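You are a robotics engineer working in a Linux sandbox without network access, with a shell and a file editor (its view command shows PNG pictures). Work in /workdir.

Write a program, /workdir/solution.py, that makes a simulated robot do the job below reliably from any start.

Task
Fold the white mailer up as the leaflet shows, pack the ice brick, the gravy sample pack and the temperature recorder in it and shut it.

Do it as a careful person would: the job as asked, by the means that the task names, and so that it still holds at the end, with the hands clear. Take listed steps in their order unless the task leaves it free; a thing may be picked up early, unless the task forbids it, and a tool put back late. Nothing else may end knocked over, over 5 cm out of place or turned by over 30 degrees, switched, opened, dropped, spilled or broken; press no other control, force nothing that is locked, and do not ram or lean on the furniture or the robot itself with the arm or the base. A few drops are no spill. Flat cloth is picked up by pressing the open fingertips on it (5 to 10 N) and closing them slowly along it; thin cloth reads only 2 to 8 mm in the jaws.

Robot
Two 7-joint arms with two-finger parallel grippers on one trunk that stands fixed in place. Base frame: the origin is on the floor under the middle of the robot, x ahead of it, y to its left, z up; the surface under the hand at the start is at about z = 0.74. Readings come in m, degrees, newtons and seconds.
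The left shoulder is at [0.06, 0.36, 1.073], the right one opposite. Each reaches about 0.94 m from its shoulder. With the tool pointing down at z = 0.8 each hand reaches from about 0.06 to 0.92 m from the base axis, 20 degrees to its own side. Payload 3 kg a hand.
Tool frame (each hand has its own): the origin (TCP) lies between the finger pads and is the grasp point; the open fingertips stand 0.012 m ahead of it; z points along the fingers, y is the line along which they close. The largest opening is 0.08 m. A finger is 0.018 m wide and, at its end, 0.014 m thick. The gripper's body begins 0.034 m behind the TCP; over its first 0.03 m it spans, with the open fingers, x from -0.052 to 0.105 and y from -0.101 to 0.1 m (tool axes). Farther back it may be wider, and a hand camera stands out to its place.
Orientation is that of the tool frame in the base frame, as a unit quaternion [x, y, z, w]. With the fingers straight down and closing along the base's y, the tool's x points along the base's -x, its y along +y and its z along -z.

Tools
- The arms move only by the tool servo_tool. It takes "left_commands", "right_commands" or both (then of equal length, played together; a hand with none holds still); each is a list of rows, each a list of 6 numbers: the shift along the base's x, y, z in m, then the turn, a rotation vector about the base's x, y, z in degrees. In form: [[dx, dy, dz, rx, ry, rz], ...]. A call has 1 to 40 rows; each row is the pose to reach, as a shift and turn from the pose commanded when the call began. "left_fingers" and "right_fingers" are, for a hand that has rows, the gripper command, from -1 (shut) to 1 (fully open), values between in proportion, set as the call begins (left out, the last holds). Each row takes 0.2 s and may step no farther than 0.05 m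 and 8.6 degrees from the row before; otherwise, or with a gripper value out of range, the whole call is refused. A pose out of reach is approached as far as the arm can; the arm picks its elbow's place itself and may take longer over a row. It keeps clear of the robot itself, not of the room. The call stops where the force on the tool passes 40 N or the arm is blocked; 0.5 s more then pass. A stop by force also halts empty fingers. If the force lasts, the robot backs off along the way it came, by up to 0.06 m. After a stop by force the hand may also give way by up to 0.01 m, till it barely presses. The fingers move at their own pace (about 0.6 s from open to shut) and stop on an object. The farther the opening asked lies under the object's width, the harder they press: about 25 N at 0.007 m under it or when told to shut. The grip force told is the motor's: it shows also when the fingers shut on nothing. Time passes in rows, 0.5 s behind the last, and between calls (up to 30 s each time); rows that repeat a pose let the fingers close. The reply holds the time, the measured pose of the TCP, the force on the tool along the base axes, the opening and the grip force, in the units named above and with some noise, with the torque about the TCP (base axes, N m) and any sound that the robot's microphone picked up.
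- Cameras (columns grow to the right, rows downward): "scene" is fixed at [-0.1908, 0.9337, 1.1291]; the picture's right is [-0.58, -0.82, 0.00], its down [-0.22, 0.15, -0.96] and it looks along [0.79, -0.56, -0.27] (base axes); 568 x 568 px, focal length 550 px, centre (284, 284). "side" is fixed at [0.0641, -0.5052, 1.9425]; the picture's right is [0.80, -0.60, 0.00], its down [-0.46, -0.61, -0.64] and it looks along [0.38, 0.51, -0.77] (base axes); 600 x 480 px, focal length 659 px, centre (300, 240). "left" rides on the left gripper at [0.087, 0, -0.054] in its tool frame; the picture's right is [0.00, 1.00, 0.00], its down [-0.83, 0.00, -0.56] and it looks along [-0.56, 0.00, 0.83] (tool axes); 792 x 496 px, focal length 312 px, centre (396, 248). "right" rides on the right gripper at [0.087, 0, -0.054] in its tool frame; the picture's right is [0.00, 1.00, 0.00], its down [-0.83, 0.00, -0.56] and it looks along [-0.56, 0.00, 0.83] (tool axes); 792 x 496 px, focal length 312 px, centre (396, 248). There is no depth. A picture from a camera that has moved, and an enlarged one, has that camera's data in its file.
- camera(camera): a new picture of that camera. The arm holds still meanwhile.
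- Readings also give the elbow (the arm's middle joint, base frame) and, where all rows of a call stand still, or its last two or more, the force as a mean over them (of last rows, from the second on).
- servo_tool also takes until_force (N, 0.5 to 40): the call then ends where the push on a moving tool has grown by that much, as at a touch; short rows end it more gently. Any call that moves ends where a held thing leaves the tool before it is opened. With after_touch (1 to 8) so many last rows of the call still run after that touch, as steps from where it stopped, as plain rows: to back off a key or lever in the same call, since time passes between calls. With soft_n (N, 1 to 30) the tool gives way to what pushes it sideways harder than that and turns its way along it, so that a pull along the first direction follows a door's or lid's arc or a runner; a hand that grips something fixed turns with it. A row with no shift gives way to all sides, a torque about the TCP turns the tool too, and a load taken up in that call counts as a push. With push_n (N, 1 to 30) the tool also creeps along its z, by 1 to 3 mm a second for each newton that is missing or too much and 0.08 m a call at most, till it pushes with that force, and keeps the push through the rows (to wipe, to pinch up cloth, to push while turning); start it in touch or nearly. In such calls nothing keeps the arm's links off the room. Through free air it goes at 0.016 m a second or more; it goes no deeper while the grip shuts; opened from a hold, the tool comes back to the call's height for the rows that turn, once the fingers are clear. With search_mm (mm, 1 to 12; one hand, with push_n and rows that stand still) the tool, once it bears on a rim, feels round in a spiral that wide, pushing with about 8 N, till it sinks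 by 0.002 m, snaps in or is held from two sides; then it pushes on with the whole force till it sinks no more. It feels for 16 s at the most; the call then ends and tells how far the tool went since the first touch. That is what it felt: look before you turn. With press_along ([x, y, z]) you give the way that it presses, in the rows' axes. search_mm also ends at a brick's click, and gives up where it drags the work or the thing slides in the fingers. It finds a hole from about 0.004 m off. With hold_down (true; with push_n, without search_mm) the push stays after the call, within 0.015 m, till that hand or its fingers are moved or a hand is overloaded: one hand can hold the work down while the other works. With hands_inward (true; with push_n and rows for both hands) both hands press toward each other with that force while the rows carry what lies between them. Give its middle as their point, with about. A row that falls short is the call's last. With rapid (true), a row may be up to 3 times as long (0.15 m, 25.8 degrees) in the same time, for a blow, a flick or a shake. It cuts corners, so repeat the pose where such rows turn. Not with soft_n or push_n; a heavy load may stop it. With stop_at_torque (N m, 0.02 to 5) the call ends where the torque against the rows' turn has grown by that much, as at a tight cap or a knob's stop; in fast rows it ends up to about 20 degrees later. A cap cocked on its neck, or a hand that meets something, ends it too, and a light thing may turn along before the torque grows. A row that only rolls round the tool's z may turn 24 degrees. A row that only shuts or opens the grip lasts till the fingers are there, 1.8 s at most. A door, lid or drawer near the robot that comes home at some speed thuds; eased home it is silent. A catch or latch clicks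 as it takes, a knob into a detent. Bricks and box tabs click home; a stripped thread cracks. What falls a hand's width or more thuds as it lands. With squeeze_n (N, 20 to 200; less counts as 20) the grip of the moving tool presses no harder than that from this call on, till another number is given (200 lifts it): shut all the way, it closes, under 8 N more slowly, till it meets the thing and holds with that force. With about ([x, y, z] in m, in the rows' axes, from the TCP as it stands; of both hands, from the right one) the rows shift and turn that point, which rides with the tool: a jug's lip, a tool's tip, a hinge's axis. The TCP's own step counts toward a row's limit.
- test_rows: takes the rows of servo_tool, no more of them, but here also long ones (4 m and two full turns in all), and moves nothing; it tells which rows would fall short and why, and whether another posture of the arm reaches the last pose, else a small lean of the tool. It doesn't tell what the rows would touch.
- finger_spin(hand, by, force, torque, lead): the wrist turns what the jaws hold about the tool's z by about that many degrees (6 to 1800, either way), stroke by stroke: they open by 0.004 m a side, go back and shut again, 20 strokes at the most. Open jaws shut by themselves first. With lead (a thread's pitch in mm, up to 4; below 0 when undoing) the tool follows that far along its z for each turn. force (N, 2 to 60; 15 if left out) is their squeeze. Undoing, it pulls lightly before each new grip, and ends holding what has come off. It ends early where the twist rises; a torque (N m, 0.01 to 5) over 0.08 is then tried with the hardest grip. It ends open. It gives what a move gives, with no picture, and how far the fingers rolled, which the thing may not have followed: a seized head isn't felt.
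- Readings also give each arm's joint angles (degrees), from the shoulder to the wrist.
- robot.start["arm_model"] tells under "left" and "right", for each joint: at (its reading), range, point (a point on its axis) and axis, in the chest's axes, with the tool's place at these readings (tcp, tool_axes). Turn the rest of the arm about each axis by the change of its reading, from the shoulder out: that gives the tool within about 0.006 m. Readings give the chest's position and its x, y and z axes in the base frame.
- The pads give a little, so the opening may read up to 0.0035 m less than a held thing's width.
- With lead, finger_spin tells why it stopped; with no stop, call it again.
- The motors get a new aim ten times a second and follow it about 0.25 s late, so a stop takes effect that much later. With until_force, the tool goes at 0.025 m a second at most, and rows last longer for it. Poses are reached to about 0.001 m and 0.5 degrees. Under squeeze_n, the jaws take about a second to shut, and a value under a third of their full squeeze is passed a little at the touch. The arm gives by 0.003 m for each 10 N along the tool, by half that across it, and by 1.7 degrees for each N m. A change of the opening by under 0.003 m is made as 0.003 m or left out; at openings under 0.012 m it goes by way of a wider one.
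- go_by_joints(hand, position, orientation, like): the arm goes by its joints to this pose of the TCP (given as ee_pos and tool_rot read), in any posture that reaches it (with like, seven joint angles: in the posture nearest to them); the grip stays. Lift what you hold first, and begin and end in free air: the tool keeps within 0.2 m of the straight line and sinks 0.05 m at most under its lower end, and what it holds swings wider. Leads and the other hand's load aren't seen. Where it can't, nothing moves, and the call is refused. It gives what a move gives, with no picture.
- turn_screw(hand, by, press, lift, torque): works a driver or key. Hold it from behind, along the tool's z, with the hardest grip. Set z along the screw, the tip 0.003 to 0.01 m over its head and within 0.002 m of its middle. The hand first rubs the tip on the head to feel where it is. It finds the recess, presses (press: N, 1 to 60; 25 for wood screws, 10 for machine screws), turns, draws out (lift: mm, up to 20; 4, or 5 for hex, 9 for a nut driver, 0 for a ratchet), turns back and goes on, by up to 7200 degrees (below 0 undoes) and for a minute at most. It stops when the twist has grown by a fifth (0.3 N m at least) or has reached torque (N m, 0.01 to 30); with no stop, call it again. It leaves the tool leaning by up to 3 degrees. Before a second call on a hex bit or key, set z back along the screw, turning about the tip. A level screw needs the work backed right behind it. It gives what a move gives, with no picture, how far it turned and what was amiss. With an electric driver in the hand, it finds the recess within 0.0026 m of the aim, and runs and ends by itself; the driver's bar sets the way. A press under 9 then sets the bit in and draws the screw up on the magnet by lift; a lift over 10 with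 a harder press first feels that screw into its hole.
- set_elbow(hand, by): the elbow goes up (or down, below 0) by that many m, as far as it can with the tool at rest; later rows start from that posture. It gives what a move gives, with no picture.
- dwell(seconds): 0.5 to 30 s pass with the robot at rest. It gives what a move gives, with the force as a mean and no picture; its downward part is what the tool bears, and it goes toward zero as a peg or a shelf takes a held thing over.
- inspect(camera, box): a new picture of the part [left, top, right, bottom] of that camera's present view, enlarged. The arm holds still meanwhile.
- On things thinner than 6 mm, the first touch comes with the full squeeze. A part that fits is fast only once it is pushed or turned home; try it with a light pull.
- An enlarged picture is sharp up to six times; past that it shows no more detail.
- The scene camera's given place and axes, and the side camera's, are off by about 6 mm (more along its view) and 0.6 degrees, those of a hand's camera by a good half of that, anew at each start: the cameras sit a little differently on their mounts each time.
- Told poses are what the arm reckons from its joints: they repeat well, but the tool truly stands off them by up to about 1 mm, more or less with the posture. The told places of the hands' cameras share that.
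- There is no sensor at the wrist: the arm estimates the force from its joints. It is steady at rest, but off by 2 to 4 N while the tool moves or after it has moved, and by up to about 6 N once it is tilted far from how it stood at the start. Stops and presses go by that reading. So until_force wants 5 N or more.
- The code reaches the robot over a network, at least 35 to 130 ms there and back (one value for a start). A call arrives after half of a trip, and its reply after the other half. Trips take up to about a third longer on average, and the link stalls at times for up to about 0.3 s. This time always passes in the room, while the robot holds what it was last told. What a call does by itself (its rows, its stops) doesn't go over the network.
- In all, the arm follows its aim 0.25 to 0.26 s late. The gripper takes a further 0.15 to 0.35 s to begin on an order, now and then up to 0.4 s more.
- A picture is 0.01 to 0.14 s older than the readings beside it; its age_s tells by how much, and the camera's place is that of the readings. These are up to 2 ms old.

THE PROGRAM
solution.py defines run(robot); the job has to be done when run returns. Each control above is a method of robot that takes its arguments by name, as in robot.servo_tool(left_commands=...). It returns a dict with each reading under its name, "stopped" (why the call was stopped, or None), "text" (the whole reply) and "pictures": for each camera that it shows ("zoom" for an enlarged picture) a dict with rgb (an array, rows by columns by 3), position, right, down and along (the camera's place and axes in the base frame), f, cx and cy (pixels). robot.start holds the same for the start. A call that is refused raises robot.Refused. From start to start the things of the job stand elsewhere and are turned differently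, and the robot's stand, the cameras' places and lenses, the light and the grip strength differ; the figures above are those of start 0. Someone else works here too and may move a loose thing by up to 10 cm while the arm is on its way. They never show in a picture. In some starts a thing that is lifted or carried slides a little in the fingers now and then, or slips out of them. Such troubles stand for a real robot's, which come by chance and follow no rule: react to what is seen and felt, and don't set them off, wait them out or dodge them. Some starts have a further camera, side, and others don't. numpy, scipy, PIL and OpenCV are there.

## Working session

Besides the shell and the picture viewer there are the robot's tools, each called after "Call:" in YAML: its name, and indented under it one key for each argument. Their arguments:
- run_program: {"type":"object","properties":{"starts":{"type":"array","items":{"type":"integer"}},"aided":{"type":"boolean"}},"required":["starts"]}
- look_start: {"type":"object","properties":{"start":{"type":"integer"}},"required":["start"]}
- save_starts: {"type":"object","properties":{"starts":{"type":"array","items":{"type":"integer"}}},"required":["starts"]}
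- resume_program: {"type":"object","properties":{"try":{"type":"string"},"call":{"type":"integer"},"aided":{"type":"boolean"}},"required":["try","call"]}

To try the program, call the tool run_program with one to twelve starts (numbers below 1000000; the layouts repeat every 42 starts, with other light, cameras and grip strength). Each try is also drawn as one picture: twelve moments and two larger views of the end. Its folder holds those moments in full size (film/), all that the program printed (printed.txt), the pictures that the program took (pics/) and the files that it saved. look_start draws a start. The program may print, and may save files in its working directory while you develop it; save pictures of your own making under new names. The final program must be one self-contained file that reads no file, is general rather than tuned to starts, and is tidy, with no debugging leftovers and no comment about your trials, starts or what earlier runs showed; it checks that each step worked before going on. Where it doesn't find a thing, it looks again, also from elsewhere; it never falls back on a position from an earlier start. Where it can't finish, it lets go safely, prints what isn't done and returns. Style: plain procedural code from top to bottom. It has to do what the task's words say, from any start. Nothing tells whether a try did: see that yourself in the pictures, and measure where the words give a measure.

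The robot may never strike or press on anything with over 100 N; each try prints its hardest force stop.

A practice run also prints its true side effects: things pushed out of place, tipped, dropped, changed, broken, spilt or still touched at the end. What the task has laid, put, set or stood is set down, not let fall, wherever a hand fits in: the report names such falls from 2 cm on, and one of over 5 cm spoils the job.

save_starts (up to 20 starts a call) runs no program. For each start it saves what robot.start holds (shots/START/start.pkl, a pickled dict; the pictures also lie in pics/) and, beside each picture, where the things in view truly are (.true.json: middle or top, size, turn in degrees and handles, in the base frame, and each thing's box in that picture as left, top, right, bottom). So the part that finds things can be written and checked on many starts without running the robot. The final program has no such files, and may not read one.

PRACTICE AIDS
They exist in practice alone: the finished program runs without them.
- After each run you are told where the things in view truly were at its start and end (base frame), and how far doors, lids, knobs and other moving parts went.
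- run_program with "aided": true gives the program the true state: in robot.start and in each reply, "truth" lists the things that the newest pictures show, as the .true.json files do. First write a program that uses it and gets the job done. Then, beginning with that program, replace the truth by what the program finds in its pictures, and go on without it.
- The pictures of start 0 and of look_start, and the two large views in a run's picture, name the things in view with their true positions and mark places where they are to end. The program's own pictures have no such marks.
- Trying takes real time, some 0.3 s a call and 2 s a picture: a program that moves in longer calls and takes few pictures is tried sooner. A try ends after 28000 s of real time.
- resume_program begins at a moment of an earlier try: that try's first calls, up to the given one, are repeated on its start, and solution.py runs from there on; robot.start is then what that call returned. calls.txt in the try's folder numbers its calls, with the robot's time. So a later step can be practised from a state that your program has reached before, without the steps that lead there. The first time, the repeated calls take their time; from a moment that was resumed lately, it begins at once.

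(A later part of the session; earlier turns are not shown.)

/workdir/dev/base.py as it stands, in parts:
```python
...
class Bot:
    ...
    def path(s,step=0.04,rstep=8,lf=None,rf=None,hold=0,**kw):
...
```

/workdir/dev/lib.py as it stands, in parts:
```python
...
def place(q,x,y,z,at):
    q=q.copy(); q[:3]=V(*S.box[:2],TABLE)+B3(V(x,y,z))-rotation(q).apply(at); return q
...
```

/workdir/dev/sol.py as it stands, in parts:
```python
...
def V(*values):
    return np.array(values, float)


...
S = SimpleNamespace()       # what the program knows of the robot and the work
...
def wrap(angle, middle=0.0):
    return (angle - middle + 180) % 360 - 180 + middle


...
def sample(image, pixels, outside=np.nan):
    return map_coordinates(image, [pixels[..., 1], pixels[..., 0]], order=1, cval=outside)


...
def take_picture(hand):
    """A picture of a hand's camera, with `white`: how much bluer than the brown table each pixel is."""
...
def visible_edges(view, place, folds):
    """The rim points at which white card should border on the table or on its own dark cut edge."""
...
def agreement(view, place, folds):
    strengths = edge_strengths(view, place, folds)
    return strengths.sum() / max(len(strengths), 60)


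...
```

```bash
cd /workdir && sed -n 1170,1490p dev/sol.py; cat dev/aid.py dev/build.py
```

```text
    expect(**{'back': 91, 'lid': 0, 'left back ear': -24, 'right back ear': -24})
    go(RIGHT, raised(pushing(start) + offset(75, -170), 250), 50)
    go(RIGHT, [pushing(start) + offset(75, -30, 30), pushing(start) + offset(30, 0), pushing(start)], step=25)
    go(RIGHT, [pushing(a) for a in np.linspace(start, 138, 19)], step=12, rest=1)
    go(RIGHT, pushing(138) + offset(-0.3 * depth, 0, -depth), step=1.5, rest=3)
    dwell(15)
    go(RIGHT, [pushing(a) for a in np.linspace(138, 75, 10)], step=12)
    go(RIGHT, [S.pose[RIGHT] + offset(70, 0), S.pose[RIGHT] + offset(70, -120, 130)], step=25)
    unpress(LEFT)
    go_home(LEFT)


def back_is_up():
    look(RIGHT)
    return S.folds['back'] > 83


# ---------------------------------------------------------------- ears and side walls

def swing_ear(hand, wall):
    """Turns one ear in with the shut fingertips."""
    k, end, name = SIGN[hand], 1 if wall == 'back' else -1, f'{hand} {wall} ear'
    q = level(hand, 90 * k - 12 * k * end, 74)

    def at(fold, off=0.0):
        a, b = (touching(q, name, end * x, 133 * k, {name: fold}, off=off) for x in (90, 110))
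        return a + (b - a) * (TABLE + 47.5 - a[2]) / (b[2] - a[2])

    start, out = min(0, S.folds[name]), offset(0, 50 * k, 5)
    go(hand, [at(start, 14) + out, at(start, 14)], 0, step=25)
    go(hand, [at(a) for a in np.linspace(start, 95, 10)], step=10, rest=5)
    go(hand, [at(a) for a in np.linspace(95, 50, 4)] + [at(50) + out], step=15)


def fold_ears(hand):
    """Turns both ears of a side in, then drives the open fingers between them to fold them far over."""
    k = SIGN[hand]
    hold_front(OTHER[hand], SIDE_PLACE[hand])
    go(hand, [level(hand, 90 * k, 74, 0, 260 * k, 160), level(hand, 90 * k, 74, 0, 220 * k, 60)])
    S.unsure |= {'back', f'{hand} back ear', f'{hand} front ear'}
    for wall in ('back', 'front'):
        if S.folds[f'{hand} {wall} ear'] < 40:
            swing_ear(hand, wall)
    expect(**{f'{hand} back ear': 82, f'{hand} front ear': 86})
    go(hand, level(hand, 90 * k, 74, 0, 160 * k, 42), 56, step=25, rest=2)
    go(hand, level(hand, 90 * k, 74, 0, 73.3 * k, 42), step=7, rest=1)
    dwell(15)
    go(hand, [level(hand, 90 * k, 74, 0, 170 * k, 42), level(hand, 90 * k, 74, 0, 230 * k, 120)], step=15)


def ears_are_in(hand):
    look(hand, beside(hand))
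    return min(S.folds[f'{hand} back ear'], S.folds[f'{hand} front ear']) > 70


def raise_side(hand):
    """The holding hand tips the mailer so that one finger gets under the side; that finger folds it up and over."""
    other, k = OTHER[hand], SIGN[hand]

    def finger(y, z, lean=38.0):
        return pose(hand, -5, y * k, z, 180, lean, 90 * k, (0, 40 * k, TIP))

    def under(fold):
        return finger(*(V(SIDE_CREASE, HALF_CARD) + 122 * unit(fold) + HALF_CARD * unit(fold - 90)))

    def bending(fold):
        return finger(SIDE_CREASE + 2 - 50 * unit(fold)[1], 72 + 50 * unit(fold)[0] + 0.08 * fold, 38 + 0.2 * fold)

    def tipped(part):
        return swung(front_grip(other, flip=6 * part), spot(0, -SIDE_CREASE * k, 0), (6 * part * k, 0, 0))

    hold_front(other, SIDE_PLACE[hand])
    expect(**{'back': S.folds['back'], f'{hand} outer': 45, f'{hand} top': 23, f'{hand} inner': 2})
    go(hand, [finger(275, 220), finger(262, 100)], 80)
    move({hand: [finger(262, 60), finger(262, 20)], other: [tipped(0.5), tipped(1)]}, step=20)
    go(hand, finger(262, 13), step=3)
    go(hand, finger(221, 13), step=8)
    move({hand: [under(a) for a in (14, 21, 28)], other: [tipped(part) for part in (0.67, 0.33, 0)]}, step=15)
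    go(hand, [under(a) for a in np.linspace(28, 90, 12)], step=12, rest=2)
    go(hand, [bending(a) for a in np.linspace(0, 60, 6)], step=12, rest=2)
    dwell(4)
    go(hand, [bending(30), bending(0), finger(130, 128), finger(175, 135), finger(240, 135)], step=15)


def side_is_up(hand):
    look(hand)
    return S.folds[f'{hand} outer'] > 30


def nudge_back(hand):
    """Pushes the back wall upright by the tuck flap, so that its ear sinks into the side wall's pocket."""
    def at(fold, y=72):
        return touching(level(hand, 90 * SIGN[hand], 74), 'tuck', 280, y * SIGN[hand], {'back': fold})

    start = S.folds['back'] - 10
    go(hand, at(start, 220), 0, step=30)
    go(hand, [at(start, 160), at(start)], step=25)
    go(hand, [at(a) for a in np.linspace(start, 91, 6)], step=15, rest=3)
    go(hand, [at(a) for a in np.linspace(91, 80, 5)] + [at(78, 160)], step=10)
    go(hand, at(78, 240))


def roll_side(hand):
    """Rolls the inner wall down between the jaws, squeezes the double wall and presses it till its tabs click."""
    k = SIGN[hand]

    def astride(lean, z, gap=46.0, y=100.3):
        return pose(hand, -5, y * k, z, 180, lean, 90 * k, (0, k * gap / 2, TIP))

    hold_front(OTHER[hand], SIDE_PLACE[hand])
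    if S.folds['back'] < 86:
        nudge_back(hand)
    clicks = S.clicks
    expect(**{'back': 89, f'{hand} outer': 90, f'{hand} top': 89, f'{hand} inner': 91})
    go(hand, [astride(52, 250, y=270), astride(52, 150, y=260), astride(52, 90, y=250), astride(52, 46, y=225)], 46, step=25)
    go(hand, [astride(52, z, y=y) for y, z in ((170, 46), (135, 50), (115, 54), (100.3, 56))], step=10, rest=1)
    go(hand, [astride(lean, z) for lean, z in ((40, 55), (28, 52), (15, 43), (0, 35))], step=5, turn=4, rest=1)
    for gap in (34, 24, 16):
        go(hand, astride(0, 34, gap), gap, step=2, rest=3)
    go(hand, astride(0, 32, 10), 0, rest=5)
    for _ in range(8):
        if opening(hand) > 9.8:
            dwell(5)
    q = S.pose[hand].copy()
    q[:2] += 1.5 * (measured(hand) - q)[:2]
    q[2] = TABLE + 44
    for gap in (9.5, 9.0, 10, 9.3, 9.7, 0, 12, 9.5):
        if S.clicks < clicks + 2:
            go(hand, q, gap, rest=4)
            go(hand, q + offset(0, 0, -11), step=1.5, rest=3)
    go(hand, q, 40, rest=4)
    if S.clicks > clicks:
        go(hand, q + offset(0, 0, -13), step=2, rest=5)
        S.locked.add(hand)
        S.folds.update({f'{hand} back ear': 90, f'{hand} front ear': 90})
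    go(hand, q + offset(-10, 0, 90), step=15)


def side_is_locked(hand):
    look(hand)
    return hand in S.locked and S.folds[f'{hand} outer'] > 83


def stand_for_packing():
    hand = RIGHT if S.job[RIGHT] == 'front' else LEFT
    hold_front(hand, V(min(PACK_PLACE[0], S.leaflet[0] - 230), *PACK_PLACE[1:]))
    release_front(hand)
    go_home(LEFT)
    look(RIGHT)
    return True


# ---------------------------------------------------------------- the lid

def fold_tuck():
    """With the left wall held, pinches the tuck flap from the side and turns it about its crease."""
    hold_side(LEFT)
    expect(back=S.folds['back'], lid=S.folds['lid'])
    look(RIGHT, beside(RIGHT))
    axes, origin = (a[INDEX['lid']] for a in panel_frames(S.place, S.folds))
    crease, upright = origin + axes @ V(242.7, -68, 0), S.folds['back'] + S.folds['lid'] - 90

    def at(fold, out=0.0):
        q = V(*(crease + V(0, 0, 47)), *level(RIGHT, -90, 90)[3:])
        return swung(q, crease, (0, -upright - fold, 0)) + offset(0, -out)

    start = S.folds['tuck']
    expect(tuck=57, lid=S.folds['lid'])
    go(RIGHT, [at(start, 150), at(start, 50)], 40, step=30)
    go(RIGHT, at(start), step=12)
    jaws(RIGHT, 0)
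    if not pinches_card(RIGHT):
        raise Setback('the fingers missed the tuck flap')
    go(RIGHT, [at(a) for a in np.linspace(start, 98, 15)], rest=2)
    dwell(8)
    go(RIGHT, [at(a) for a in np.linspace(98, 62, 6)])
    jaws(RIGHT, 40)
    go(RIGHT, [at(62, 60), at(30, 130), at(0, 150)], step=20)


def tuck_is_folded():
    look(RIGHT, beside(RIGHT))
    return S.folds['tuck'] > 45


def fold_wing(hand):
    """With the far wall held, sweeps a wing in with the open jaws and squeezes it against the lid."""
    k, name = SIGN[hand], f'{hand} wing'
    hold_side(OTHER[hand])
    expect(back=S.folds['back'], lid=S.folds['lid'])
    look(hand, beside(hand))
    back, lid = S.folds['back'], S.folds['back'] + S.folds['lid']
    lid_x = HALF_FLOOR + WALL * unit(back)[0] + 65 * unit(lid)[0] + HALF_CARD

    def astride(y, gap=44.0, dx=0.0, z=135.0):
        return level(hand, 90 * k, 82, lid_x + 2 - gap / 2 + dx, y * k, z)

    def sweeping(fold):
        r, (c, s) = 48 + 8 * fold / 90, unit(fold)
        return astride(87 + r * c + HALF_CARD * s, dx=56 - r * s)

    expect(**{name: 93, 'lid': S.folds['lid']})
    go(hand, [astride(215, dx=68, z=155), astride(135, dx=68)], 44, step=25)
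    go(hand, [sweeping(a) for a in np.linspace(0, 90, 9)] + [astride(58)], step=8, rest=1)
    go(hand, astride(58, 19), 16, step=4, rest=4)
    dwell(15)
    go(hand, astride(58), 44, step=4, rest=4)
    go(hand, astride(190), step=15)


def wing_is_folded(hand):
    look(hand, beside(hand))
    return S.folds[f'{hand} wing'] > 85


def shut_lid():
    """The left hand backs the mailer. The right one takes the lid's corner between its jaws, which bends the
    tuck flap in, swings the lid down till the flap is behind the front wall, and presses it home."""
    gap, tuck = 42.0, 113.0
    release_side(LEFT)
    release_side(RIGHT)
    expect(back=S.folds['back'], lid=S.folds['lid'])
    look(RIGHT)
    hinge = V(HALF_FLOOR, HALF_CARD) + WALL * unit(S.folds['back'])

    def backing(off):
        return touching(level(LEFT, 70, 74), 'back', HALF_FLOOR + 48, 66, {}, off=off)

    def on_lid(fold, reach, tilt):
        x, z = hinge + reach * unit(90 + fold) + HALF_CARD * unit(fold)
        return pose(RIGHT, x, 0, z, -90, tilt, 180, (0, -gap / 2, TIP))

    def corner(fold):
        """How far along the lid one finger lies while the other holds the flap at its angle, and the hand's tilt."""
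        tilt = 0.55 * max(fold, 0)
        inset = np.linalg.solve(np.c_[unit(90 + fold), unit(90 + fold + tuck)], gap * unit(180 + tilt))[0]
        return LID + HALF_CARD * np.tan(np.radians(tuck / 2)) - inset, tilt

    visit(LEFT, beside(LEFT), 0)
    go(LEFT, [backing(25) + offset(0, 150, 40), backing(25) + offset(0, 90, 10), backing(15)], step=25)
    go(LEFT, backing(-1), step=4)
    start = S.folds['back'] + S.folds['lid'] - 90
    reach, tilt = corner(start)
    q = on_lid(start, reach, tilt)
    approach = [q + offset(x, 0, z) for x, z in turned([(12, 75), (10, 50), (2, 20), (2, 0)], tilt)]
    expect(**{'lid': 90, 'tuck': 89, 'left wing': 91, 'right wing': 91})
    travel(RIGHT, approach[0], gap, 265)
    go(RIGHT, approach[1:], step=8, rest=1)
    go(RIGHT, [on_lid(a, *corner(a)) for a in np.r_[np.linspace(start, 50, 11), np.linspace(51, 63, 10)]], step=10, rest=1)
    reach, tilt = corner(63)
    go(RIGHT, [on_lid(63 + 6 * t, reach, tilt * (1 - t)) for t in np.linspace(0, 1, 6)], step=10, rest=1)
    go(RIGHT, [on_lid(a, reach, 0) for a in np.linspace(69, 90, 7)], step=8, rest=2)
    go(RIGHT, on_lid(94, reach, 0), step=2, rest=3)
    dwell(15)
    go(RIGHT, [S.pose[RIGHT] + offset(0, 0, z) for z in (10, 60)], step=8)
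    go(LEFT, [S.pose[LEFT] + offset(20, 0), S.pose[LEFT] + offset(20, 120, 40)], step=20)
    go_home(LEFT)


def lid_is_shut():
    look(RIGHT)
    return S.folds['lid'] > 85 and min(S.folds[name] for name in ('tuck', 'left wing', 'right wing')) > 78


# ---------------------------------------------------------------- the job

def achieve(act, check, *arguments):
    """Does a step till its check passes, three times at the most. A step without a check tells by itself."""
    for _ in range(3):
        for part in (act, check):
            try:
                if part and part(*arguments):
                    return
            except Setback as setback:
                print(f'Setback: {setback}')
                withdraw()
    raise Failure('three attempts failed')


def begin(robot):
    vars(S).update(
        robot=robot, reply=robot.start, pose=dict(HOME), job=dict.fromkeys(HANDS), clicks=0,
        mount={hand: np.zeros(6) for hand in HANDS}, brown={}, leaflet=None, table_corner=None, items={}, aside=set(),
        place=V(510, 200, 0), folds=dict.fromkeys(PANELS, 0.0), unsure=set(), grip=None, locked=set(),
        easing=[V(0, 0, 30)], out_of_reach=set(), back_pushes=0)
    S.pose = {hand: measured(hand) for hand in HANDS}


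def job_steps():
    steps = [('finding the things', survey, None),
             ('making room', clear_table, None),
             ('the front wall', raise_front, front_is_up),
             ('the back crease', crease_back, back_is_creased),
             ('the back wall', fold_back, back_is_up)]
    for hand in (RIGHT, LEFT):
        steps += [(f'the {hand} ears', fold_ears, ears_are_in, hand),
                  (f'the {hand} outer wall', raise_side, side_is_up, hand),
                  (f'the {hand} inner wall', roll_side, side_is_locked, hand)]
    steps += [('standing the tray for packing', stand_for_packing, None)]
    steps += [(f'packing the {name}', pack, is_packed, name) for name in SIZE]
    return steps + [('the tuck flap', fold_tuck, tuck_is_folded),
                    ('the right wing', fold_wing, wing_is_folded, RIGHT),
                    ('the left wing', fold_wing, wing_is_folded, LEFT),
                    ('shutting the lid', shut_lid, lid_is_shut)]


def run(robot):
    begin(robot)
    steps = job_steps()
    try:
        while steps:
            achieve(*steps[0][1:])
            steps.pop(0)
        print('The mailer is folded, packed and shut.')
    except (Failure, robot.Refused) as reason:
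        print(f'Stopped: {reason}. Not done: {", ".join(step[0] for step in steps)}.')
    withdraw()


# ================================================================ DEV ONLY
import pickle, base64, sys, time, os, copy, traceback, zlib
np.set_printoptions(precision=1, suppress=True, linewidth=250)
LOG = open('log.txt', 'w')
def log(*a):
    print(*a, file=LOG); LOG.flush()
TN = {'front': 'front wall', 'back': 'back wall', 'lid': 'lid', 'tuck': 'tuck flap'}
for _h in HANDS:
    TN.update({f'{_h} outer': f'{_h} outer wall', f'{_h} top': f'{_h} wall top', f'{_h} inner': f'{_h} inner wall',
               f'{_h} back ear': f'{_h} back ear', f'{_h} front ear': f'{_h} front ear', f'{_h} wing': f'{_h} lid wing'})
def short(n):
    w = n.split()
    return n if len(w) == 1 else w[0][0].upper() + ''.join(x[0] for x in w[1:])
D = SimpleNamespace(truth=None, t=0.0, k=0, n=0)
def where():
    f = sys._getframe(2); o = []
    while f and f.f_code.co_name not in ('achieve', '_achieve', 'run'):
        if f.f_code.co_name not in ('move', 'go', 'call', 'note', 'jaws', 'visit', 'travel', 'dwell'): o.append(f'{f.f_code.co_name}:{f.f_lineno}')
        f = f.f_back
    return '<'.join(o[:2])
class Proxy:
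    def __init__(s, r): s.r = r; s.start = r.start; s.Refused = r.Refused
    def __getattr__(s, name):
        def call(**k):
            try: r = getattr(s.r, name)(**k)
            except s.r.Refused as e:
                log('  REFUSED', name, where(), e); raise
            D.n += 1; D.t = r.get('time_s', D.t)
            if 'truth' in r and name in ('camera', 'inspect'): D.truth = {t['name']: t for t in r['truth']}
            o = f'  #{D.n} {D.t:.0f}s {name[:5]} {where()}'
            if name == 'test_rows': o += ' ' + ('SHORT ' + r['text'][:200].replace('\n', ' ') if 'fall short' in r['text'] else 'ok')
            for h in HANDS:
                if f'{h}_commands' in k and name == 'servo_tool':
                    p = 1000 * np.array(r[f'{h}_ee_pos'])
                    o += f" {h[0]}{len(k[f'{h}_commands'])} m{V(*in_mailer(p), p[2] - TABLE)} F{np.array(r[f'{h}_contact_force'])} g{1000 * r[f'{h}_finger_gap']:.1f}/{r[f'{h}_grip_force']:.0f} j{np.round(r[f'{h}_joint angles']).astype(int).tolist()}".replace(', ', ',')
            if name == 'dwell': o += ''.join(f" g{1000 * r[f'{h}_finger_gap']:.1f}" for h in HANDS)
            if name in ('set_elbow', 'go_by_joints'): o += f" {k['hand'][0]} {np.round(r[k['hand'] + '_joint angles']).astype(int).tolist()} e{1000 * np.array(r[k['hand'] + '_ee_pos']) - S.pose[k['hand']][:3]} {r['text'][:0]}"
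            if r.get('stopped'): o += ' STOP ' + str(r['stopped'])[:150]
            for line in r['text'].split('\n'):
                if line.startswith('heard'): o += ' ' + line
                if 'out of reach' in line or 'keep clear' in line or 'fell short' in line: o += ' !! ' + line[:200]
            log(re.sub(r'\[ +', '[', re.sub(r' +', ' ', o)))
            return r
        return call
def true_state():
    if not D.truth or 'white mailer' not in D.truth: return None, {}
    m = D.truth['white mailer']
    return (V(1000 * m['centre'][0], 1000 * m['centre'][1], wrap(m['yaw'] + 90, S.place[2])),
            {n: D.truth['white mailer ' + t]['now'] for n, t in TN.items() if 'white mailer ' + t in D.truth})
def state():
    d = {k: v for k, v in vars(S).items() if k != 'robot'}
    d['reply'] = {k: v for k, v in S.reply.items() if k not in ('pictures', 'truth', 'arm_model')}
    return copy.deepcopy(d)
def keep(kind, view, **more):
    os.makedirs('views', exist_ok=True)
    v = {k: x for k, x in vars(view).items() if k not in ('rgb', 'white', 'hidden')}
    pickle.dump(dict(view=v, S=state(), truth=D.truth, kind=kind, where=where(), **more), open(f'views/{D.n:04d}_{kind}.pkl', 'wb'))
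def snap(tag, cam='scene', keys=None):
    r = S.robot.camera(camera=cam); place, folds = true_state()
    log('S', tag, None if place is None else place - S.place, ' '.join(f'{short(n)}={a:.1f}' for n, a in folds.items() if keys is None or short(n) in keys))
    return r
_fit_mailer = fit_mailer
def fit_mailer(view, *a):
    keep('mailer', view, args=a)
    names = set(S.unsure); before = dict(S.folds); p0 = S.place.copy(); t = time.time()
    ok = _fit_mailer(view, *a)
    place, folds = true_state()
    o = f'V {view.hand[0]} {"ok" if ok else "VISIONFAIL"} a{agreement(view, S.place, S.folds):.2f}/{len(edge_strengths(view, S.place, S.folds))} {time.time() - t:.0f}s at{S.place} moved{S.place - p0}'
    if place is not None: o += f' err{S.place - place} tilt{D.truth["white mailer"]["tilt"]}'
    for n in PANELS:
        if n in names or (n in folds and abs(folds[n] - S.folds[n]) > 2.5):
            o += f' {short(n)}{"" if n in names else "?"}={S.folds[n]:.0f}' + (f'/{folds[n]:.0f}' if n in folds else '')
    log(re.sub(r'\[ +', '[', re.sub(r' +', ' ', o)))
    if not ok and place is not None and FALLBACK:
        S.place = place; S.folds.update(folds); S.unsure = set(); return True
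    return ok
_fit_item = fit_item
def fit_item(view, name):
    keep('item_' + name[0], view, name=name)
    i = _fit_item(view, name); o = f'I {name} {i}'
    if D.truth and name in D.truth:
        t = D.truth[name]; tr = V(1000 * t['centre'][0], 1000 * t['centre'][1], t['yaw'])
        if i is None: o += f' true{tr} box{t.get("box")}'
        else: d = i - tr; d[2] = wrap(2 * d[2]) / 2; o += f' err{d}'
    log(o); return i
_calibrate = calibrate
def calibrate(views):
    for i, v in enumerate(views): keep(f'cal{i}', v)
    ok = _calibrate(views); place, _ = true_state()
    log('CAL', ok, S.place, None if place is None else S.place - place, {h: S.mount[h].round(2).tolist() for h in HANDS},
        round(float(min(agreement(v, S.place, S.folds) for v in views)), 2), 'table', S.table_corner, 'leaflet', S.leaflet)
    return ok
_is_packed = is_packed
def is_packed(name):
    ok = _is_packed(name); o = f'P {name} {ok}'
    for n in SIZE:
        if D.truth and n in D.truth:
            t = D.truth[n]; c = 1000 * np.array(t['centre']); o += f' {n[0]}{V(*in_mailer(c), c[2] - TABLE, wrap(2 * (t["yaw"] - S.place[2])) / 2, t["tilt"])}'
    log(o); return ok
_withdraw = withdraw
def withdraw():
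    e = sys.exc_info()[1]
    log('WITHDRAW', repr(e))
    if e is not None and STRICT and 'not in the fingers' not in str(e) and 'met something' not in str(e) and 'has moved' not in str(e):
        for c in ('scene', LEFT, RIGHT): S.robot.camera(camera=c)
        raise SystemExit
    _withdraw()
_achieve = achieve
def achieve(act, check, *args):
    D.k += 1
    if D.k <= SKIP: return
    pickle.dump(dict(S=state(), k=D.k - 1, n=D.n, t=D.t), open(f'state_{D.k - 1:02d}.pkl', 'wb'))
    if D.k > LAST + 1: raise SystemExit
    log(f'== {D.k - 1} {act.__name__} {args} after call {D.n} t={D.t:.1f}')
    def checked(*a):
        ok = check(*a); log('CHECK', check.__name__, ok if ok else 'FAILED')
        if not ok and STRICT: raise SystemExit
        return ok
    _achieve(act, checked if check else None, *args)
_begin = begin
def begin(robot):
    if BLOB:
        b = pickle.loads(zlib.decompress(base64.b64decode(BLOB))); vars(S).update(b['S']); S.robot = Proxy(robot); D.n = b['n']
    else: _begin(Proxy(robot))
_run = run
def run(robot):
    try: _run(robot)
    except SystemExit: log('EXIT')
    except Exception: log(traceback.format_exc()); raise
    log('END', D.t, D.n)
# usage: build.py [from=RUN:STEP] [last=STEP] [strict=1] [fallback=1] [extra=file]
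import sys,pickle,base64,zlib,glob
o=dict(a.split('=') for a in sys.argv[1:])
blob='';skip=0
if 'from' in o:
    r,k=o['from'].split(':'); d=glob.glob(f'/workdir/runs/{int(r):03d}_*')[0]; raw=open(f'{d}/state_{int(k):02d}.pkl','rb').read(); b=pickle.loads(raw)
    blob=base64.b64encode(zlib.compress(raw)).decode(); skip=int(o.get('as',b['k']))
    L=open(d+'/calls.txt').read().split('\n'); print('resume',d.split('/')[-1],'call',b['n'],'t',b['t'],'|',[l for l in L if l.startswith(f"{b['n']} ")])
s=open('/workdir/dev/sol.py').read()+open('/workdir/dev/aid.py').read()
s+=f"BLOB={blob!r}\nSKIP={skip}\nLAST={o.get('last',99)}\nSTRICT={o.get('strict',0)}\nFALLBACK={o.get('fallback',0)}\n"
if 'extra' in o: s+=open(o['extra']).read()
open('/workdir/solution.py','w').write(s)
```

```bash
cd /workdir && cat dev/sum.sh; W=200 dev/sum.sh runs/075_start0 | head -90; cat dev/dry2.py
```

```text
#!/bin/bash
# summary of a run's log: stage lines, checks, vision, stops
for d in "$@"; do echo "--- $d"; grep -E '^(==|V |CAL|P |CHECK.*FAIL|WITHDRAW|EXIT|END|Trace|  File|[A-Z][a-zA-Z]*Error)|STOP|!!|REFUSED|heard|SHORT' /workdir/runs/$d/log.txt | sed -E 's/ after call/ #/; s/ tilt0//; s/ moved\[[^]]*\]//; s/ [0-9]+s at/ at/; s/ j\[[^]]*\]//g' | cut -c1-${W:-200}; done
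--- runs/075_start0
# offline dry run of dev/sol.py: reach, arm-arm, hand-hand, table
import sys,json,pickle; sys.path.insert(0,'/workdir/dev')
import numpy as np
from dry import parts,samples,handhand,armarm,Refused,sdf
from kin import fk,ik
from scipy.spatial.transform import Rotation as Rot
import sol
from sol import S,V,HANDS,LEFT,RIGHT,SIZE,wrap
np.set_printoptions(precision=0,suppress=True,linewidth=200)
def where():
    f=sys._getframe(2); o=[]
    while f and f.f_code.co_name not in('achieve','run'):
        if f.f_code.co_name not in('move','go','note','jaws','visit','travel','dwell','<genexpr>'): o.append(f'{f.f_code.co_name}:{f.f_lineno}')
        f=f.f_back
    return '<'.join(o)
CP={}
def cardpts():
    import cv2
    axes,orig=sol.panel_frames(S.place,S.folds); o={}
    for i,(n,(*_,poly)) in enumerate(sol.PANELS.items()):
        if n not in CP:
            poly=np.array(poly,float); e=[a+(b-a)*t for a,b in zip(poly,np.roll(poly,1,0)) for t in np.linspace(0,1,int(np.linalg.norm(a-b)/8)+2)]
            g=[(x,y) for x in np.arange(poly[:,0].min(),poly[:,0].max(),12) for y in np.arange(poly[:,1].min(),poly[:,1].max(),12) if cv2.pointPolygonTest(poly.astype(np.float32),(x,y),False)>0]
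            CP[n]=np.c_[np.array(e+g),np.zeros(len(e)+len(g))]
        o[n]=CP[n]@axes[i].T+orig[i]
    return o
class Dry:
    Refused=Refused
    def __init__(s,n):
        s.start=st=pickle.load(open(f'/workdir/shots/{n}/start.pkl','rb'))
        s.q={h:np.array(st[h+'_joint angles']) for h in HANDS}; s.p={h:np.array(st[h+'_ee_pos']) for h in HANDS}; s.R={h:Rot.from_quat(st[h+'_tool_rot']) for h in HANDS}; s.g={h:80 for h in HANDS}
        s.T={}
        for c in('scene','left','right'):
            for t in json.load(open(f'/workdir/shots/{n}/pics/000_{c}.true.json'))['things']: s.T[t['name']]=t
        s.n=0; s.t=0; s.REP={}
    def rep(s,text=''):
        r={'text':text,'stopped':None,'pictures':s.start['pictures']}
        for h in HANDS: r.update({h+'_ee_pos':s.p[h],h+'_tool_rot':s.R[h].as_quat(),h+'_contact_force':[0,0,0],h+'_finger_gap':s.g[h]/1000,h+'_elbow':[0,0,1.4],h+'_joint angles':list(s.q[h])})
        return r
    def dwell(s,seconds): s.t+=seconds; return s.rep()
    def set_elbow(s,hand,by):
        for _ in range(12):
            q=s.q[hand].copy(); d=np.clip(q[2]-(0 if abs(q[2])<90 else 160*np.sign(q[2])),-8,8); q[2]-=d; q[0]+=d*.7
            q,e=ik(hand,s.p[hand],s.R[hand],q,iters=30)
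            if e<1e-3: s.q[hand]=q
        return s.rep()
    def go_by_joints(s,hand,position,orientation,like):
        q,e=ik(hand,s.p[hand],s.R[hand],like)
        if e>1e-3: raise Refused()
        s.q[hand]=q; return s.rep()
    def hand(s,h): return (s.p[h]*1000,s.R[h].as_matrix(),s.g[h])
    def test_rows(s,**k):
        h=[h for h in HANDS if h+'_commands' in k][0]; q=s.q[h]; p,R=s.p[h],s.R[h]; bad=False
        for r in k[h+'_commands']:
            p1,R1=s.p[h]+r[:3],Rot.from_rotvec(r[3:],degrees=True)*s.R[h]; d=(R1*R.inv()).as_rotvec()
            for t in np.linspace(0,1,7)[1:]: q,e=ik(h,p+(p1-p)*t,Rot.from_rotvec(d*t)*R,q,iters=30)
            bad|=e>1e-3; p,R=p1,R1
        return {'text':'would fall short' if bad else 'ok'}
    def servo_tool(s,**k):
        s.n+=1; hs=[h for h in HANDS if h+'_commands' in k]; p0=dict(s.p); R0=dict(s.R); W={}; w=where()
        def note(key,v,t):
            if key not in W or v<W[key][0]: W[key]=(v,t)
        for h in HANDS:
            if h+'_fingers' in k:
                s.g[h]=g=(k[h+'_fingers']+1)*40
                if g==0 and 'pinch_front' in w or 'fold_tuck' in w and g==0 and 'hold_side' not in w: s.g[h]=2.5
                if g==0 and('hold_side' in w or 'roll_side' in w and 'nudge' not in w and 'pinch' not in w): s.g[h]=9.2
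                if 'pick' in w and g<50: s.g[h]=g+7
        N=len(k[hs[0]+'_commands']); s.t+=N*.2+.6
        assert 1<=N<=40 and all(len(k[h+'_commands'])==N for h in hs),w
        transit=not any(x in w for x in('carry','crease_back','raise_side','roll_side','swing_ear','fold_','shut_lid','lift_front','nudge','press')) or 'look' in w.split('<')[0] or 'pinch' in w or 'hold_side' in w or 'release' in w
        for i in range(N):
            for h in hs:
                r=k[h+'_commands'][i]; p=p0[h]+r[:3]; R=Rot.from_rotvec(r[3:],degrees=True)*R0[h]
                if np.linalg.norm(p-s.p[h])>.05 or np.degrees((R*s.R[h].inv()).magnitude())>8.6: note('STEP',-1,f'row {i} {np.degrees((R*s.R[h].inv()).magnitude()):.1f}')
                s.p[h],s.R[h]=p,R
            if i%2 and i<N-1: continue
            for h in hs:
                s.q[h],e=ik(h,s.p[h],s.R[h],s.q[h],iters=30)
                if e>1e-3: note(h+' reach',-e*1000,f'row {i}/{N} {s.q[h].round()}')
                if abs(s.q[h][5])<12 and VERB: note(h+' j6',abs(s.q[h][5]),f'row {i} {s.q[h].round()}')
                p,R,g=s.hand(h); P=parts(g,sol.SIGN[h])
                for n,pts in samples(P).items():
                    w_=pts@R.T+p; z=w_[:,2].min()-740
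                    if z<6 and not n.startswith(('tip','fin')): note(h+' table',z,n)
                    d=(w_[w_[:,2]<740+230,:2]-S.leaflet).min(1) if S.leaflet is not None else []
                    if len(d) and d.max()>-5: note(h+' leaflet',-d.max(),n)
                if transit and p[2]<740+330:
                    for n,pts in cardpts().items():
                        for kk,d in sdf(P,(pts-p)@R).items():
                            if d<5 and not(kk.startswith(('tip','fin')) and(n=='front' or 'side' in w or 'press' in w)): note(h+' card',d-1.5,kk+'/'+n+f' row {i}/{N}')
            d,t=armarm(s.q['left'],s.q['right'])
            if d<8: note('arm',d,t+f' row {i}/{N} {s.q[LEFT].round()} {s.q[RIGHT].round()}')
            if np.linalg.norm(s.p['left']-s.p['right'])<.27:
                d,t=handhand(s.hand('left'),s.hand('right'))
                if d<8: note('hand',d,t+f' row {i}/{N}')
        if W:
            D=s.REP.setdefault(w,{})
            for a,b in W.items():
                if a not in D or b[0]<D[a][0]: D[a]=b
        if TRACE and any(t in w.split('<')[0] for t in TRACE): print(w,s.q[LEFT].round(),s.q[RIGHT].round())
        if 'curl_front' in w and N==18: r=s.rep(); r[hs[0]+'_ee_pos']=s.p[hs[0]]+[0,0,.005]; return r
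        txt='heard: click, click' if 'roll_side' in w and N==11 else ''
        return s.rep(txt)
CARD=0; VERB=0; TRACE=()
LEAF={0:(870,400)}
def one(n,last=99,place=None):
    r=Dry(n); tp=lambda t,o=0:V(t['centre'][0]*1000,t['centre'][1]*1000,wrap(t['yaw']+o))
    first=[True]
    def fit_mailer(view,*a):
        if first[0]: S.place=tp(r.T['white mailer'],90) if place is None else V(*place); first[0]=False
        S.unsure=set(); return True
    def table(view): S.table_corner=V(380,-330); S.leaflet=V(800,330)
    sol.fit_mailer=fit_mailer; sol.take_picture=lambda h:None; sol.measure_table=table; sol.calibrate=lambda v:True
    sol.fit_item=lambda v,k:S.items[k] if S.items.get(k) is not None else tp(r.T[k])
    def is_packed(k): sol.look(RIGHT,sol.pose(RIGHT,-15,-20,290,-90)); return True
    sol.is_packed=is_packed
    sol.begin(r); steps=sol.job_steps()
    out=[]
    try:
        for st in steps[:last+1]: sol.achieve(*st[1:])
        sol.withdraw()
    except sol.Failure as e: out.append(f'FAIL {st[0]}')
    out+= [f'  {w} '+'; '.join(f'{a} {b[0]:.0f} {b[1]}' for a,b in W.items()) for w,W in r.REP.items() if CARD or not all('card' in a for a in W)][:7]
    return f'start {n} {tp(r.T["white mailer"],90) if place is None else place} calls {r.n} t {r.t:.0f}\n'+'\n'.join(out)
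def job(a): return one(*a)
if __name__=='__main__':
    from multiprocessing import Pool
    last=int(sys.argv[1])
    import os; exec(os.environ.get('SET',''))
    for o in Pool(2,maxtasksperchild=1).imap(job,[(int(n),last) for n in sys.argv[2:]]): print(o,flush=True)grep: /workdir/runs/runs/075_start0/log.txt: No such file or directory
```

```bash
cd /workdir && W=220 dev/sum.sh 074_start0 075_start0 | head -120; ls runs/075_start0/views | head -80
```

```text
--- 074_start0
== 0 survey () # 0 t=0.0
V r ok a0.99/260 at[451.6 244.9 0.1] err[-4.4 -4.1 0.1]
CAL True [455.2 248.8   0.2] [-0.8 -0.2  0.2] {'left': [-1.16, -0.31, -1.55, -0.2, 0.51, -0.0], 'right': [1.29, 1.21, -1.3, 0.43, -0.08, 0.04]} 0.99 table [ 372. -492.] leaflet [828. 344.]
== 1 clear_table () # 15 t=30.6
 #39 75s servo pick:794<move_aside:830 r6 m[218.6 -264.8 28.6] F[0.2 0.1 2.9] g80.1 STOP stopped in row 6 (right hand): the force on the tool changed by as much as was asked; the commanded pose now lies on the row's line
WITHDRAW Setback('the fingers met something over the gravy sample pack')
 #55 105s servo set_down:808<move_aside:837 r7 m[270.2 -499.3 20.6] F[-1.4 -1.5 0.9] g51.5 STOP stopped in row 7 (right hand): the force on the tool changed by as much as was asked; the commanded pose now lies on the row
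== 2 raise_front () # 57 t=108.7
V r ok a0.99/309 at[455.5 248.2 0.2] err[-0.5 -0.8 0.2]
V r ok a0.94/74 at[454.5 248.5 0.1] err[-1.5 -0.5 0.1]
V r ok a1.00/313 at[452.7 248.1 0.2] err[-0.3 -0.9 0.2] front=2
CHECK front_is_up FAILED
EXIT
END 195.2 92
--- 075_start0
== 2 raise_front () # 57 t=0.0
V r ok a0.99/315 at[455.2 247.8 0.2] err[-0.8 -1.2 0.2]
V r ok a0.95/74 at[454.5 248.2 0.1] err[-1.5 -0.8 0.1]
V r ok a1.00/306 at[454.9 248.3 0.2] err[-0.1 -0.7 0.2] front=61/62
== 3 crease_back () # 92 t=196.6
V l ok a1.00/311 at[455. 249.2 0.1] err[0. 0.2 0.1]
V r ok a1.00/234 at[520.4 159.5 -50. ] err[-0.6 -0.5 -0. ] back=0/0
V r ok a1.00/201 at[519.3 158.9 -50.2] err[-0.7 -0.1 -0.2] back=45/46 lid=1/-0
== 4 fold_back () # 128 t=277.8
V r ok a1.00/201 at[525. 139.9 -64.8] err[-1. -0.1 0.2] back=46/46
V r ok a0.99/249 at[525.7 139.4 -65.2] err[-0.3 -0.6 -0.2] front=60/60 back=46/47
V r ok a0.98/281 at[524.9 140.2 -65.5] err[-0.1 -0.8 -0.5] back=93/93 lid=-0/0 Lbe=-24 Rbe=-29/-28
== 5 fold_ears ('right',) # 166 t=386.2
V l ok a0.87/295 at[524.8 141.7 -65.6] err[-0.2 0.7 -0.6] Lbe?=-24/-28
V r ok a0.98/215 at[529.5 135.4 -0.1] err[-0.5 -0.6 -0.1] tilt1 back=87/88 Lbe?=-24/-28
V r ok a0.96/239 at[530.4 136.8 0. ] err[-0.6 0.8 0. ] tilt1 back=79/79 Lbe?=-24/-28 Rbe=76 Rfe=87/86
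== 6 raise_side ('right',) # 198 t=473.5
V r ok a0.95/249 at[530.3 135.6 -0.2] err[-0.7 -0.4 -0.2] back=80/80 Ro=48 Rt=22 Ri=3
== 7 roll_side ('right',) # 209 t=505.1
 #232 595s servo roll_side:1298 r5 m[-4.4 -95.3 42.5] F[-1. -2.3 0.6] g9.1 STOP stopped in row 5 (right hand): the held thing left the tool; the commanded pose is now the measured one
 #238 607s servo roll_side:1299 r11 m[-4.6 -93.5 38.7] F[-2.6 -2.8 11.1] g10.7 heard: click, click
V r ok a0.89/174 at[529.2 135.6 -0.2] err[-0.8 -0.4 -0.2] back=88/88 Ro=92 Rt=94 Ri=90/93
== 8 fold_ears ('left',) # 244 t=619.7
V l ok a0.98/202 at[544. -29.7 -0.2] err[-1. 0.3 -0.2] back=89/88 Ro?=92/90 Rt?=94/86 Ri?=90/93
V l ok a0.91/200 at[545.1 -29.2 -0. ] err[0.1 -0.2 -0. ] back=90/90 Lbe=84 Lfe=88/88 Ro?=92/90 Rt?=94/86 Ri?=90/93
== 9 raise_side ('left',) # 276 t=702.6
V l ok a0.94/223 at[544.3 -28.3 -0.1] err[-0.7 1.7 -0.1] back=90/90 Lo=49 Lt=24 Li=2 Ro?=92/90 Rt?=94/86 Ri?=90/93
== 10 roll_side ('left',) # 291 t=737.5
 #306 801s servo roll_side:1298 l5 m[-4.1 93.7 44.4] F[2.4 -1.4 1.3] g10.4 heard: click, click
V l ok a0.97/150 at[544.9 -30.7 -0.2] err[-0.1 -0.7 -0.2] tilt1 back=90/89 Lo=88 Lt=-4 Li=77/90 Ro?=92/90 Rt?=94/86 Ri?=90/93
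== 11 stand_for_packing () # 316 t=822.4
V l ok a0.98/144 at[544.7 80. -0.3] err[-1.3 -0. -0.3] tilt1 back=90/89 Li?=77/90 Ro?=92/90 Rt?=94/86 Ri?=90/93
V r VISIONFAIL a0.67/216 at[544.7 80. -0.3] err[-0.3 -1. -0.3] front=88/89 Ro?=92/90 Rt?=94/86 Ri?=90/93
== 12 pack ('ice brick',) # 328 t=847.5
V r ok a0.78/189 at[551.4 82.5 -2. ] err[0.4 0.5 0. ] Lt?=-4/89
P ice brick True i[ 2.7 26.6 11.   2.   0. ] g[ 186.9 -326.3    8.     2.     0. ] t[  48. -331.    8.    2.    0.]
== 13 pack ('gravy sample pack',) # 344 t=881.8
V r ok a0.73/164 at[551.1 82.6 -1.9] err[0.1 0.6 0.1] Lt?=-4/89
P gravy sample pack True i[ 3.  26.5 11.   1.9  0. ] g[  4.8 -28.4  11.   -0.1   0. ] t[  47.9 -331.2    8.     1.9    0. ]
== 14 pack ('temperature recorder',) # 359 t=912.8
V r ok a0.71/164 at[551.1 82.5 -1.9] err[0.1 0.5 0.1] Lt?=-4/89
P temperature recorder True i[ 3.  26.6 11.   1.9  0. ] g[  4.8 -28.4  11.   -0.1   0. ] t[ 3.9 -0.4 28.  -0.1  0. ]
== 15 fold_tuck () # 374 t=942.9
V l ok a0.97/219 at[550.7 82.6 -2.1] err[-0.3 0.6 -0.1] Lt?=-4/89 Li?=77/90
V r ok a0.72/165 at[551.1 84.3 -2.2] err[0.1 2.3 -0.2] back=87/90 lid=3/1 Lt?=-4/89 Li?=77/91
V r ok a0.74/170 at[551. 83.6 -2. ] err[-0. 1.6 -0. ] lid=5/1 tuck=56/57 Lt?=-4/89 Li?=77/91
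== 16 fold_wing ('right',) # 395 t=996.2
V r ok a0.76/167 at[550.7 83.7 -2.1] err[-0.3 1.7 -0.1] back=88/90 lid=4/1 Lt?=-4/89 Li?=77/91
V r ok a0.77/175 at[550.5 84.4 -2.1] err[-0.5 2.4 -0.1] lid=3/-0 Lt?=-4/89 Li?=77/92 Rw=92/93
== 17 fold_wing ('left',) # 405 t=1034.5
V r ok a0.76/224 at[550.6 82.4 -2. ] err[-0.4 0.4 -0. ] lid?=3/-0
V l ok a0.90/153 at[551.7 81.6 -2.2] err[0.7 -1.4 -0.2] back=89/90 lid=2/-0 Rw?=92/100
V l ok a0.92/157 at[551.7 81. -2.2] err[0.7 -1. -0.2] lid=1/-1 Lw=92/93 Rw?=92/100
== 18 shut_lid () # 426 t=1104.7
V r ok a0.75/233 at[550.6 83. -1.9] err[-0.4 1. 0.1] back=88/90 lid=2/-1
V r VISIONFAIL a0.46/168 at[550.6 83. -1.9] err[-2.4 1. -0.9] back?=88/91 lid=90/91 tuck=89/88 Lt?=-4/88 Lw=91 Rw=91/93
WITHDRAW None
END 1203.5 453
0060_mailer.pkl
0071_mailer.pkl
0092_mailer.pkl
0096_mailer.pkl
0111_mailer.pkl
0128_mailer.pkl
0138_mailer.pkl
0155_mailer.pkl
0166_mailer.pkl
0171_mailer.pkl
0185_mailer.pkl
0198_mailer.pkl
0209_mailer.pkl
0244_mailer.pkl
0263_mailer.pkl
0276_mailer.pkl
0291_mailer.pkl
0316_mailer.pkl
0323_mailer.pkl
0328_mailer.pkl
0330_item_i.pkl
0344_mailer.pkl
0346_item_g.pkl
0359_mailer.pkl
0361_item_t.pkl
0374_mailer.pkl
0379_mailer.pkl
0385_mailer.pkl
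0395_mailer.pkl
0397_mailer.pkl
0405_mailer.pkl
0412_mailer.pkl
0418_mailer.pkl
0426_mailer.pkl
0432_mailer.pkl
0447_mailer.pkl
```

```bash
cd /workdir && ls runs/075_start0/pics | head -20; ls runs/075_start0/pics | wc -l; sed -n 1,5p runs/075_start0/calls.txt; grep -n camera runs/075_start0/calls.txt | tail -5; cat dev/vt0.py | head -50
```

```text
079_right.json
079_right.png
093_right.json
093_right.png
119_right.json
119_right.png
123_left.json
123_left.png
140_right.json
140_right.png
160_right.json
160_right.png
171_right.json
171_right.png
190_right.json
190_right.png
203_right.json
203_right.png
209_left.json
209_left.png
72
1 3.2 s servo_tool
2 3.3 s camera
3 11.0 s servo_tool
4 11.1 s camera
5 14.5 s servo_tool
412:412 1054.6 s camera
418:418 1070.5 s camera
426:426 1104.8 s camera
432:432 1123.7 s camera
447:447 1184.4 s camera
# vision test on the saved start pictures
import sys,json,pickle,time; sys.path.insert(0,'/workdir/dev')
from sol import *
import sol
np.set_printoptions(precision=1,suppress=True,linewidth=200)
class R:
    def __init__(s,n): s.start=pickle.load(open(f'/workdir/shots/{n}/start.pkl','rb'))
    def camera(s,camera): return s.start
def one(n):
    r=R(n); begin(r); T={}
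    for c in('scene','left','right'):
        for t in json.load(open(f'/workdir/shots/{n}/pics/000_{c}.true.json'))['things']: T[t['name']]=t
    tp=lambda t,o=0:V(t['centre'][0]*1000,t['centre'][1]*1000,t['yaw']+o)
    m=tp(T['white mailer'],90); o=f'{n}'
    for h in HANDS:
        S.place=V(510,200,0); v=take_picture(h); t=time.time(); ok=fit_mailer(v,210,180); d=S.place-m; d[2]=wrap(d[2])
        o+=f' | {h[0]} {ok} {d} a{agreement(v,S.place,S.folds):.2f}/{len(edge_strengths(v,S.place,S.folds))} {time.time()-t:.0f}s'
        if not ok: S.place=m
        if h==LEFT: measure_table(v); o+=f' lf{S.leaflet}'
    for k in SIZE:
        i=fit_item(v,k)
        if i is not None: d=i-tp(T[k]); d[2]=wrap(2*d[2])/2; o+=f' {k[0]}{d}'
        elif k in [t['name'] for t in json.load(open(f'/workdir/shots/{n}/pics/000_right.true.json'))['things'] if 'box' in t and t['box'][1]>2 and t['box'][0]>2]: o+=f' {k[0]}MISS'
    return o
if __name__=='__main__':
    from multiprocessing import Pool
    for o in Pool(2).map(one,range(20)): print(o)
```

```bash
cd /workdir && ls runs/075_start0/pics/*.png | xargs -n1 basename | tr '\n' ' '; cat runs/075_start0/pics/079_right.json; echo; cat > dev/vt1.py <<'EOF'
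# load saved views of a run
import sys,json,pickle,glob,os,time; sys.path.insert(0,'/workdir/dev')
import sol
from sol import *
from PIL import Image
np.set_printoptions(precision=1,suppress=True,linewidth=200)
TN = {'front': 'front wall', 'back': 'back wall', 'lid': 'lid', 'tuck': 'tuck flap'}
for _h in HANDS:
    TN.update({f'{_h} outer': f'{_h} outer wall', f'{_h} top': f'{_h} wall top', f'{_h} inner': f'{_h} inner wall',
               f'{_h} back ear': f'{_h} back ear', f'{_h} front ear': f'{_h} front ear', f'{_h} wing': f'{_h} lid wing'})
def short(n):
    w = n.split()
    return n if len(w) == 1 else w[0][0].upper() + ''.join(x[0] for x in w[1:])
def rundir(run):
    return glob.glob(f'/workdir/runs/{int(run):03d}_*')[0] if str(run).isdigit() else '/workdir/runs/'+run
def load(run,call):
    d=rundir(run); b=pickle.load(open(glob.glob(f'{d}/views/{call:04d}_*.pkl')[0],'rb'))
    vars(S).update(b['S']); v=b['view']; best=None
    for j in sorted(glob.glob(f'{d}/pics/*_{v["hand"]}.json')):
        J=json.load(open(j)); e=np.abs(1000*np.array(J['position'])-v['position']).sum()
        if e<0.02: best=(best or [])+[j]
    # the same pose may be used more than once: take the one of the same rank
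    same=[f for f in sorted(glob.glob(f'{d}/views/*.pkl')) if np.abs(pickle.load(open(f,'rb'))['view']['position']-v['position']).sum()<0.02]
    calls=sorted({int(os.path.basename(f)[:4]) for f in same}); j=best[min(calls.index(call),len(best)-1)]
    J=json.load(open(j)); rgb=np.array(Image.open(j[:-4]+'png').convert('RGB'))
    class R:
        def camera(s,camera): return {'pictures':{camera:dict(rgb=rgb,position=v['position']/1000,right=v['axes'][0],down=v['axes'][1],along=v['axes'][2],f=v['focal'],cx=v['centre'][0]+.5,cy=v['centre'][1]+.5)}}
    S.robot=R(); view=take_picture(v['hand']); T=b['truth']; place=folds=None
    if T and 'white mailer' in T:
        m=T['white mailer']; place=V(1000*m['centre'][0],1000*m['centre'][1],wrap(m['yaw']+90,S.place[2]))
        folds={n:T['white mailer '+t]['now'] for n,t in TN.items() if 'white mailer '+t in T}
    return view,place,folds,b,j
def overlay(view,place,folds,scale=2,crop=None):
    im=cv2.resize(view.rgb.astype(np.uint8),None,fx=scale,fy=scale,interpolation=cv2.INTER_CUBIC)
    _,px,n=visible_edges(view,place,folds)
    a,b,c=(sample(view.white,px+d*n) for d in(-2,1.2,2.5)); s=np.clip((a-np.minimum(b,c))/.12,0,1)
    for p,x in zip(px,s):
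        if np.isnan(x): continue
        cv2.circle(im,tuple(int(round(t)) for t in (p+.5)*scale-.5),2,(int(255*(1-x)),int(200*x),0),-1)
    if crop is None:
        ok=px[(px>0).all(1)&(px<(792,496)).all(1)]; lo=np.maximum(ok.min(0)-25,0); hi=np.minimum(ok.max(0)+25,(792,496)); crop=(*lo,*hi)
    x0,y0,x1,y1=(int(t*scale) for t in crop); return im[y0:y1,x0:x1]
def sheet(ims,out,h=520):
    ims=[cv2.resize(i,None,fx=h/i.shape[0],fy=h/i.shape[0],interpolation=cv2.INTER_AREA) for i in ims]
    Image.fromarray(np.concatenate(ims,1)).save(out)
EOF
cat > /tmp/t.py <<'EOF'
exec(open('/workdir/dev/vt1.py').read())
ims=[]
for c in (328,385,447):
    v,p,f,b,j=load(75,c); F={**S.folds,**{'left outer':90,'left top':89,'left inner':91,'right outer':90,'right top':89,'right inner':91},**f}
    print(c,j[-14:],agreement(v,p,F),f); ims.append(overlay(v,p,F,3))
sheet(ims,'/workdir/pics/a.png')
EOF
python3 /tmp/t.py
```

```text
079_right.png 093_right.png 119_right.png 123_left.png 140_right.png 160_right.png 171_right.png 190_right.png 203_right.png 209_left.png 224_right.png 239_right.png 251_right.png 289_right.png 309_left.png 324_left.png 340_left.png 367_left.png 374_left.png 379_right.png 381_right.png 396_right.png 398_right.png 412_right.png 414_right.png 427_right.png 432_left.png 439_right.png 449_right.png 451_right.png 460_right.png 467_right.png 474_left.png 482_left.png 489_right.png 505_right.png {"position": [0.4653, -0.0137, 1.0938], "right": [-1.0, -0.0, 0.0016], "down": [0.0009, 0.8248, 0.5655], "along": [-0.0014, 0.5655, -0.8248], "f": 311.7, "cx": 396.0, "cy": 248.0, "age_s": 0.094}
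328 379_right.json 0.8776411 {'front': 88.9, 'back': 89.4, 'lid': 0.6, 'tuck': 0.0, 'left wing': 0.1, 'right outer': 89.6, 'right top': 86.1, 'right inner': 93.3, 'right back ear': 89.5, 'right front ear': 89.5, 'right wing': 0.9}
385 439_right.json 0.73482025 {'front': 89.3, 'back': 89.5, 'lid': 0.6, 'left outer': 89.7, 'left top': 89.0, 'left inner': 91.4, 'left back ear': 89.5, 'left front ear': 89.5, 'left wing': 0.1, 'right front ear': 89.5, 'right wing': 0.9}
447 505_right.json 0.91035175 {'front': 89.4, 'back': 90.9, 'lid': 91.4, 'tuck': 88.2, 'left top': 88.4, 'right outer': 89.6, 'right top': 85.2, 'right inner': 94.2, 'right back ear': 89.5, 'right front ear': 89.5, 'right wing': 93.3}
```

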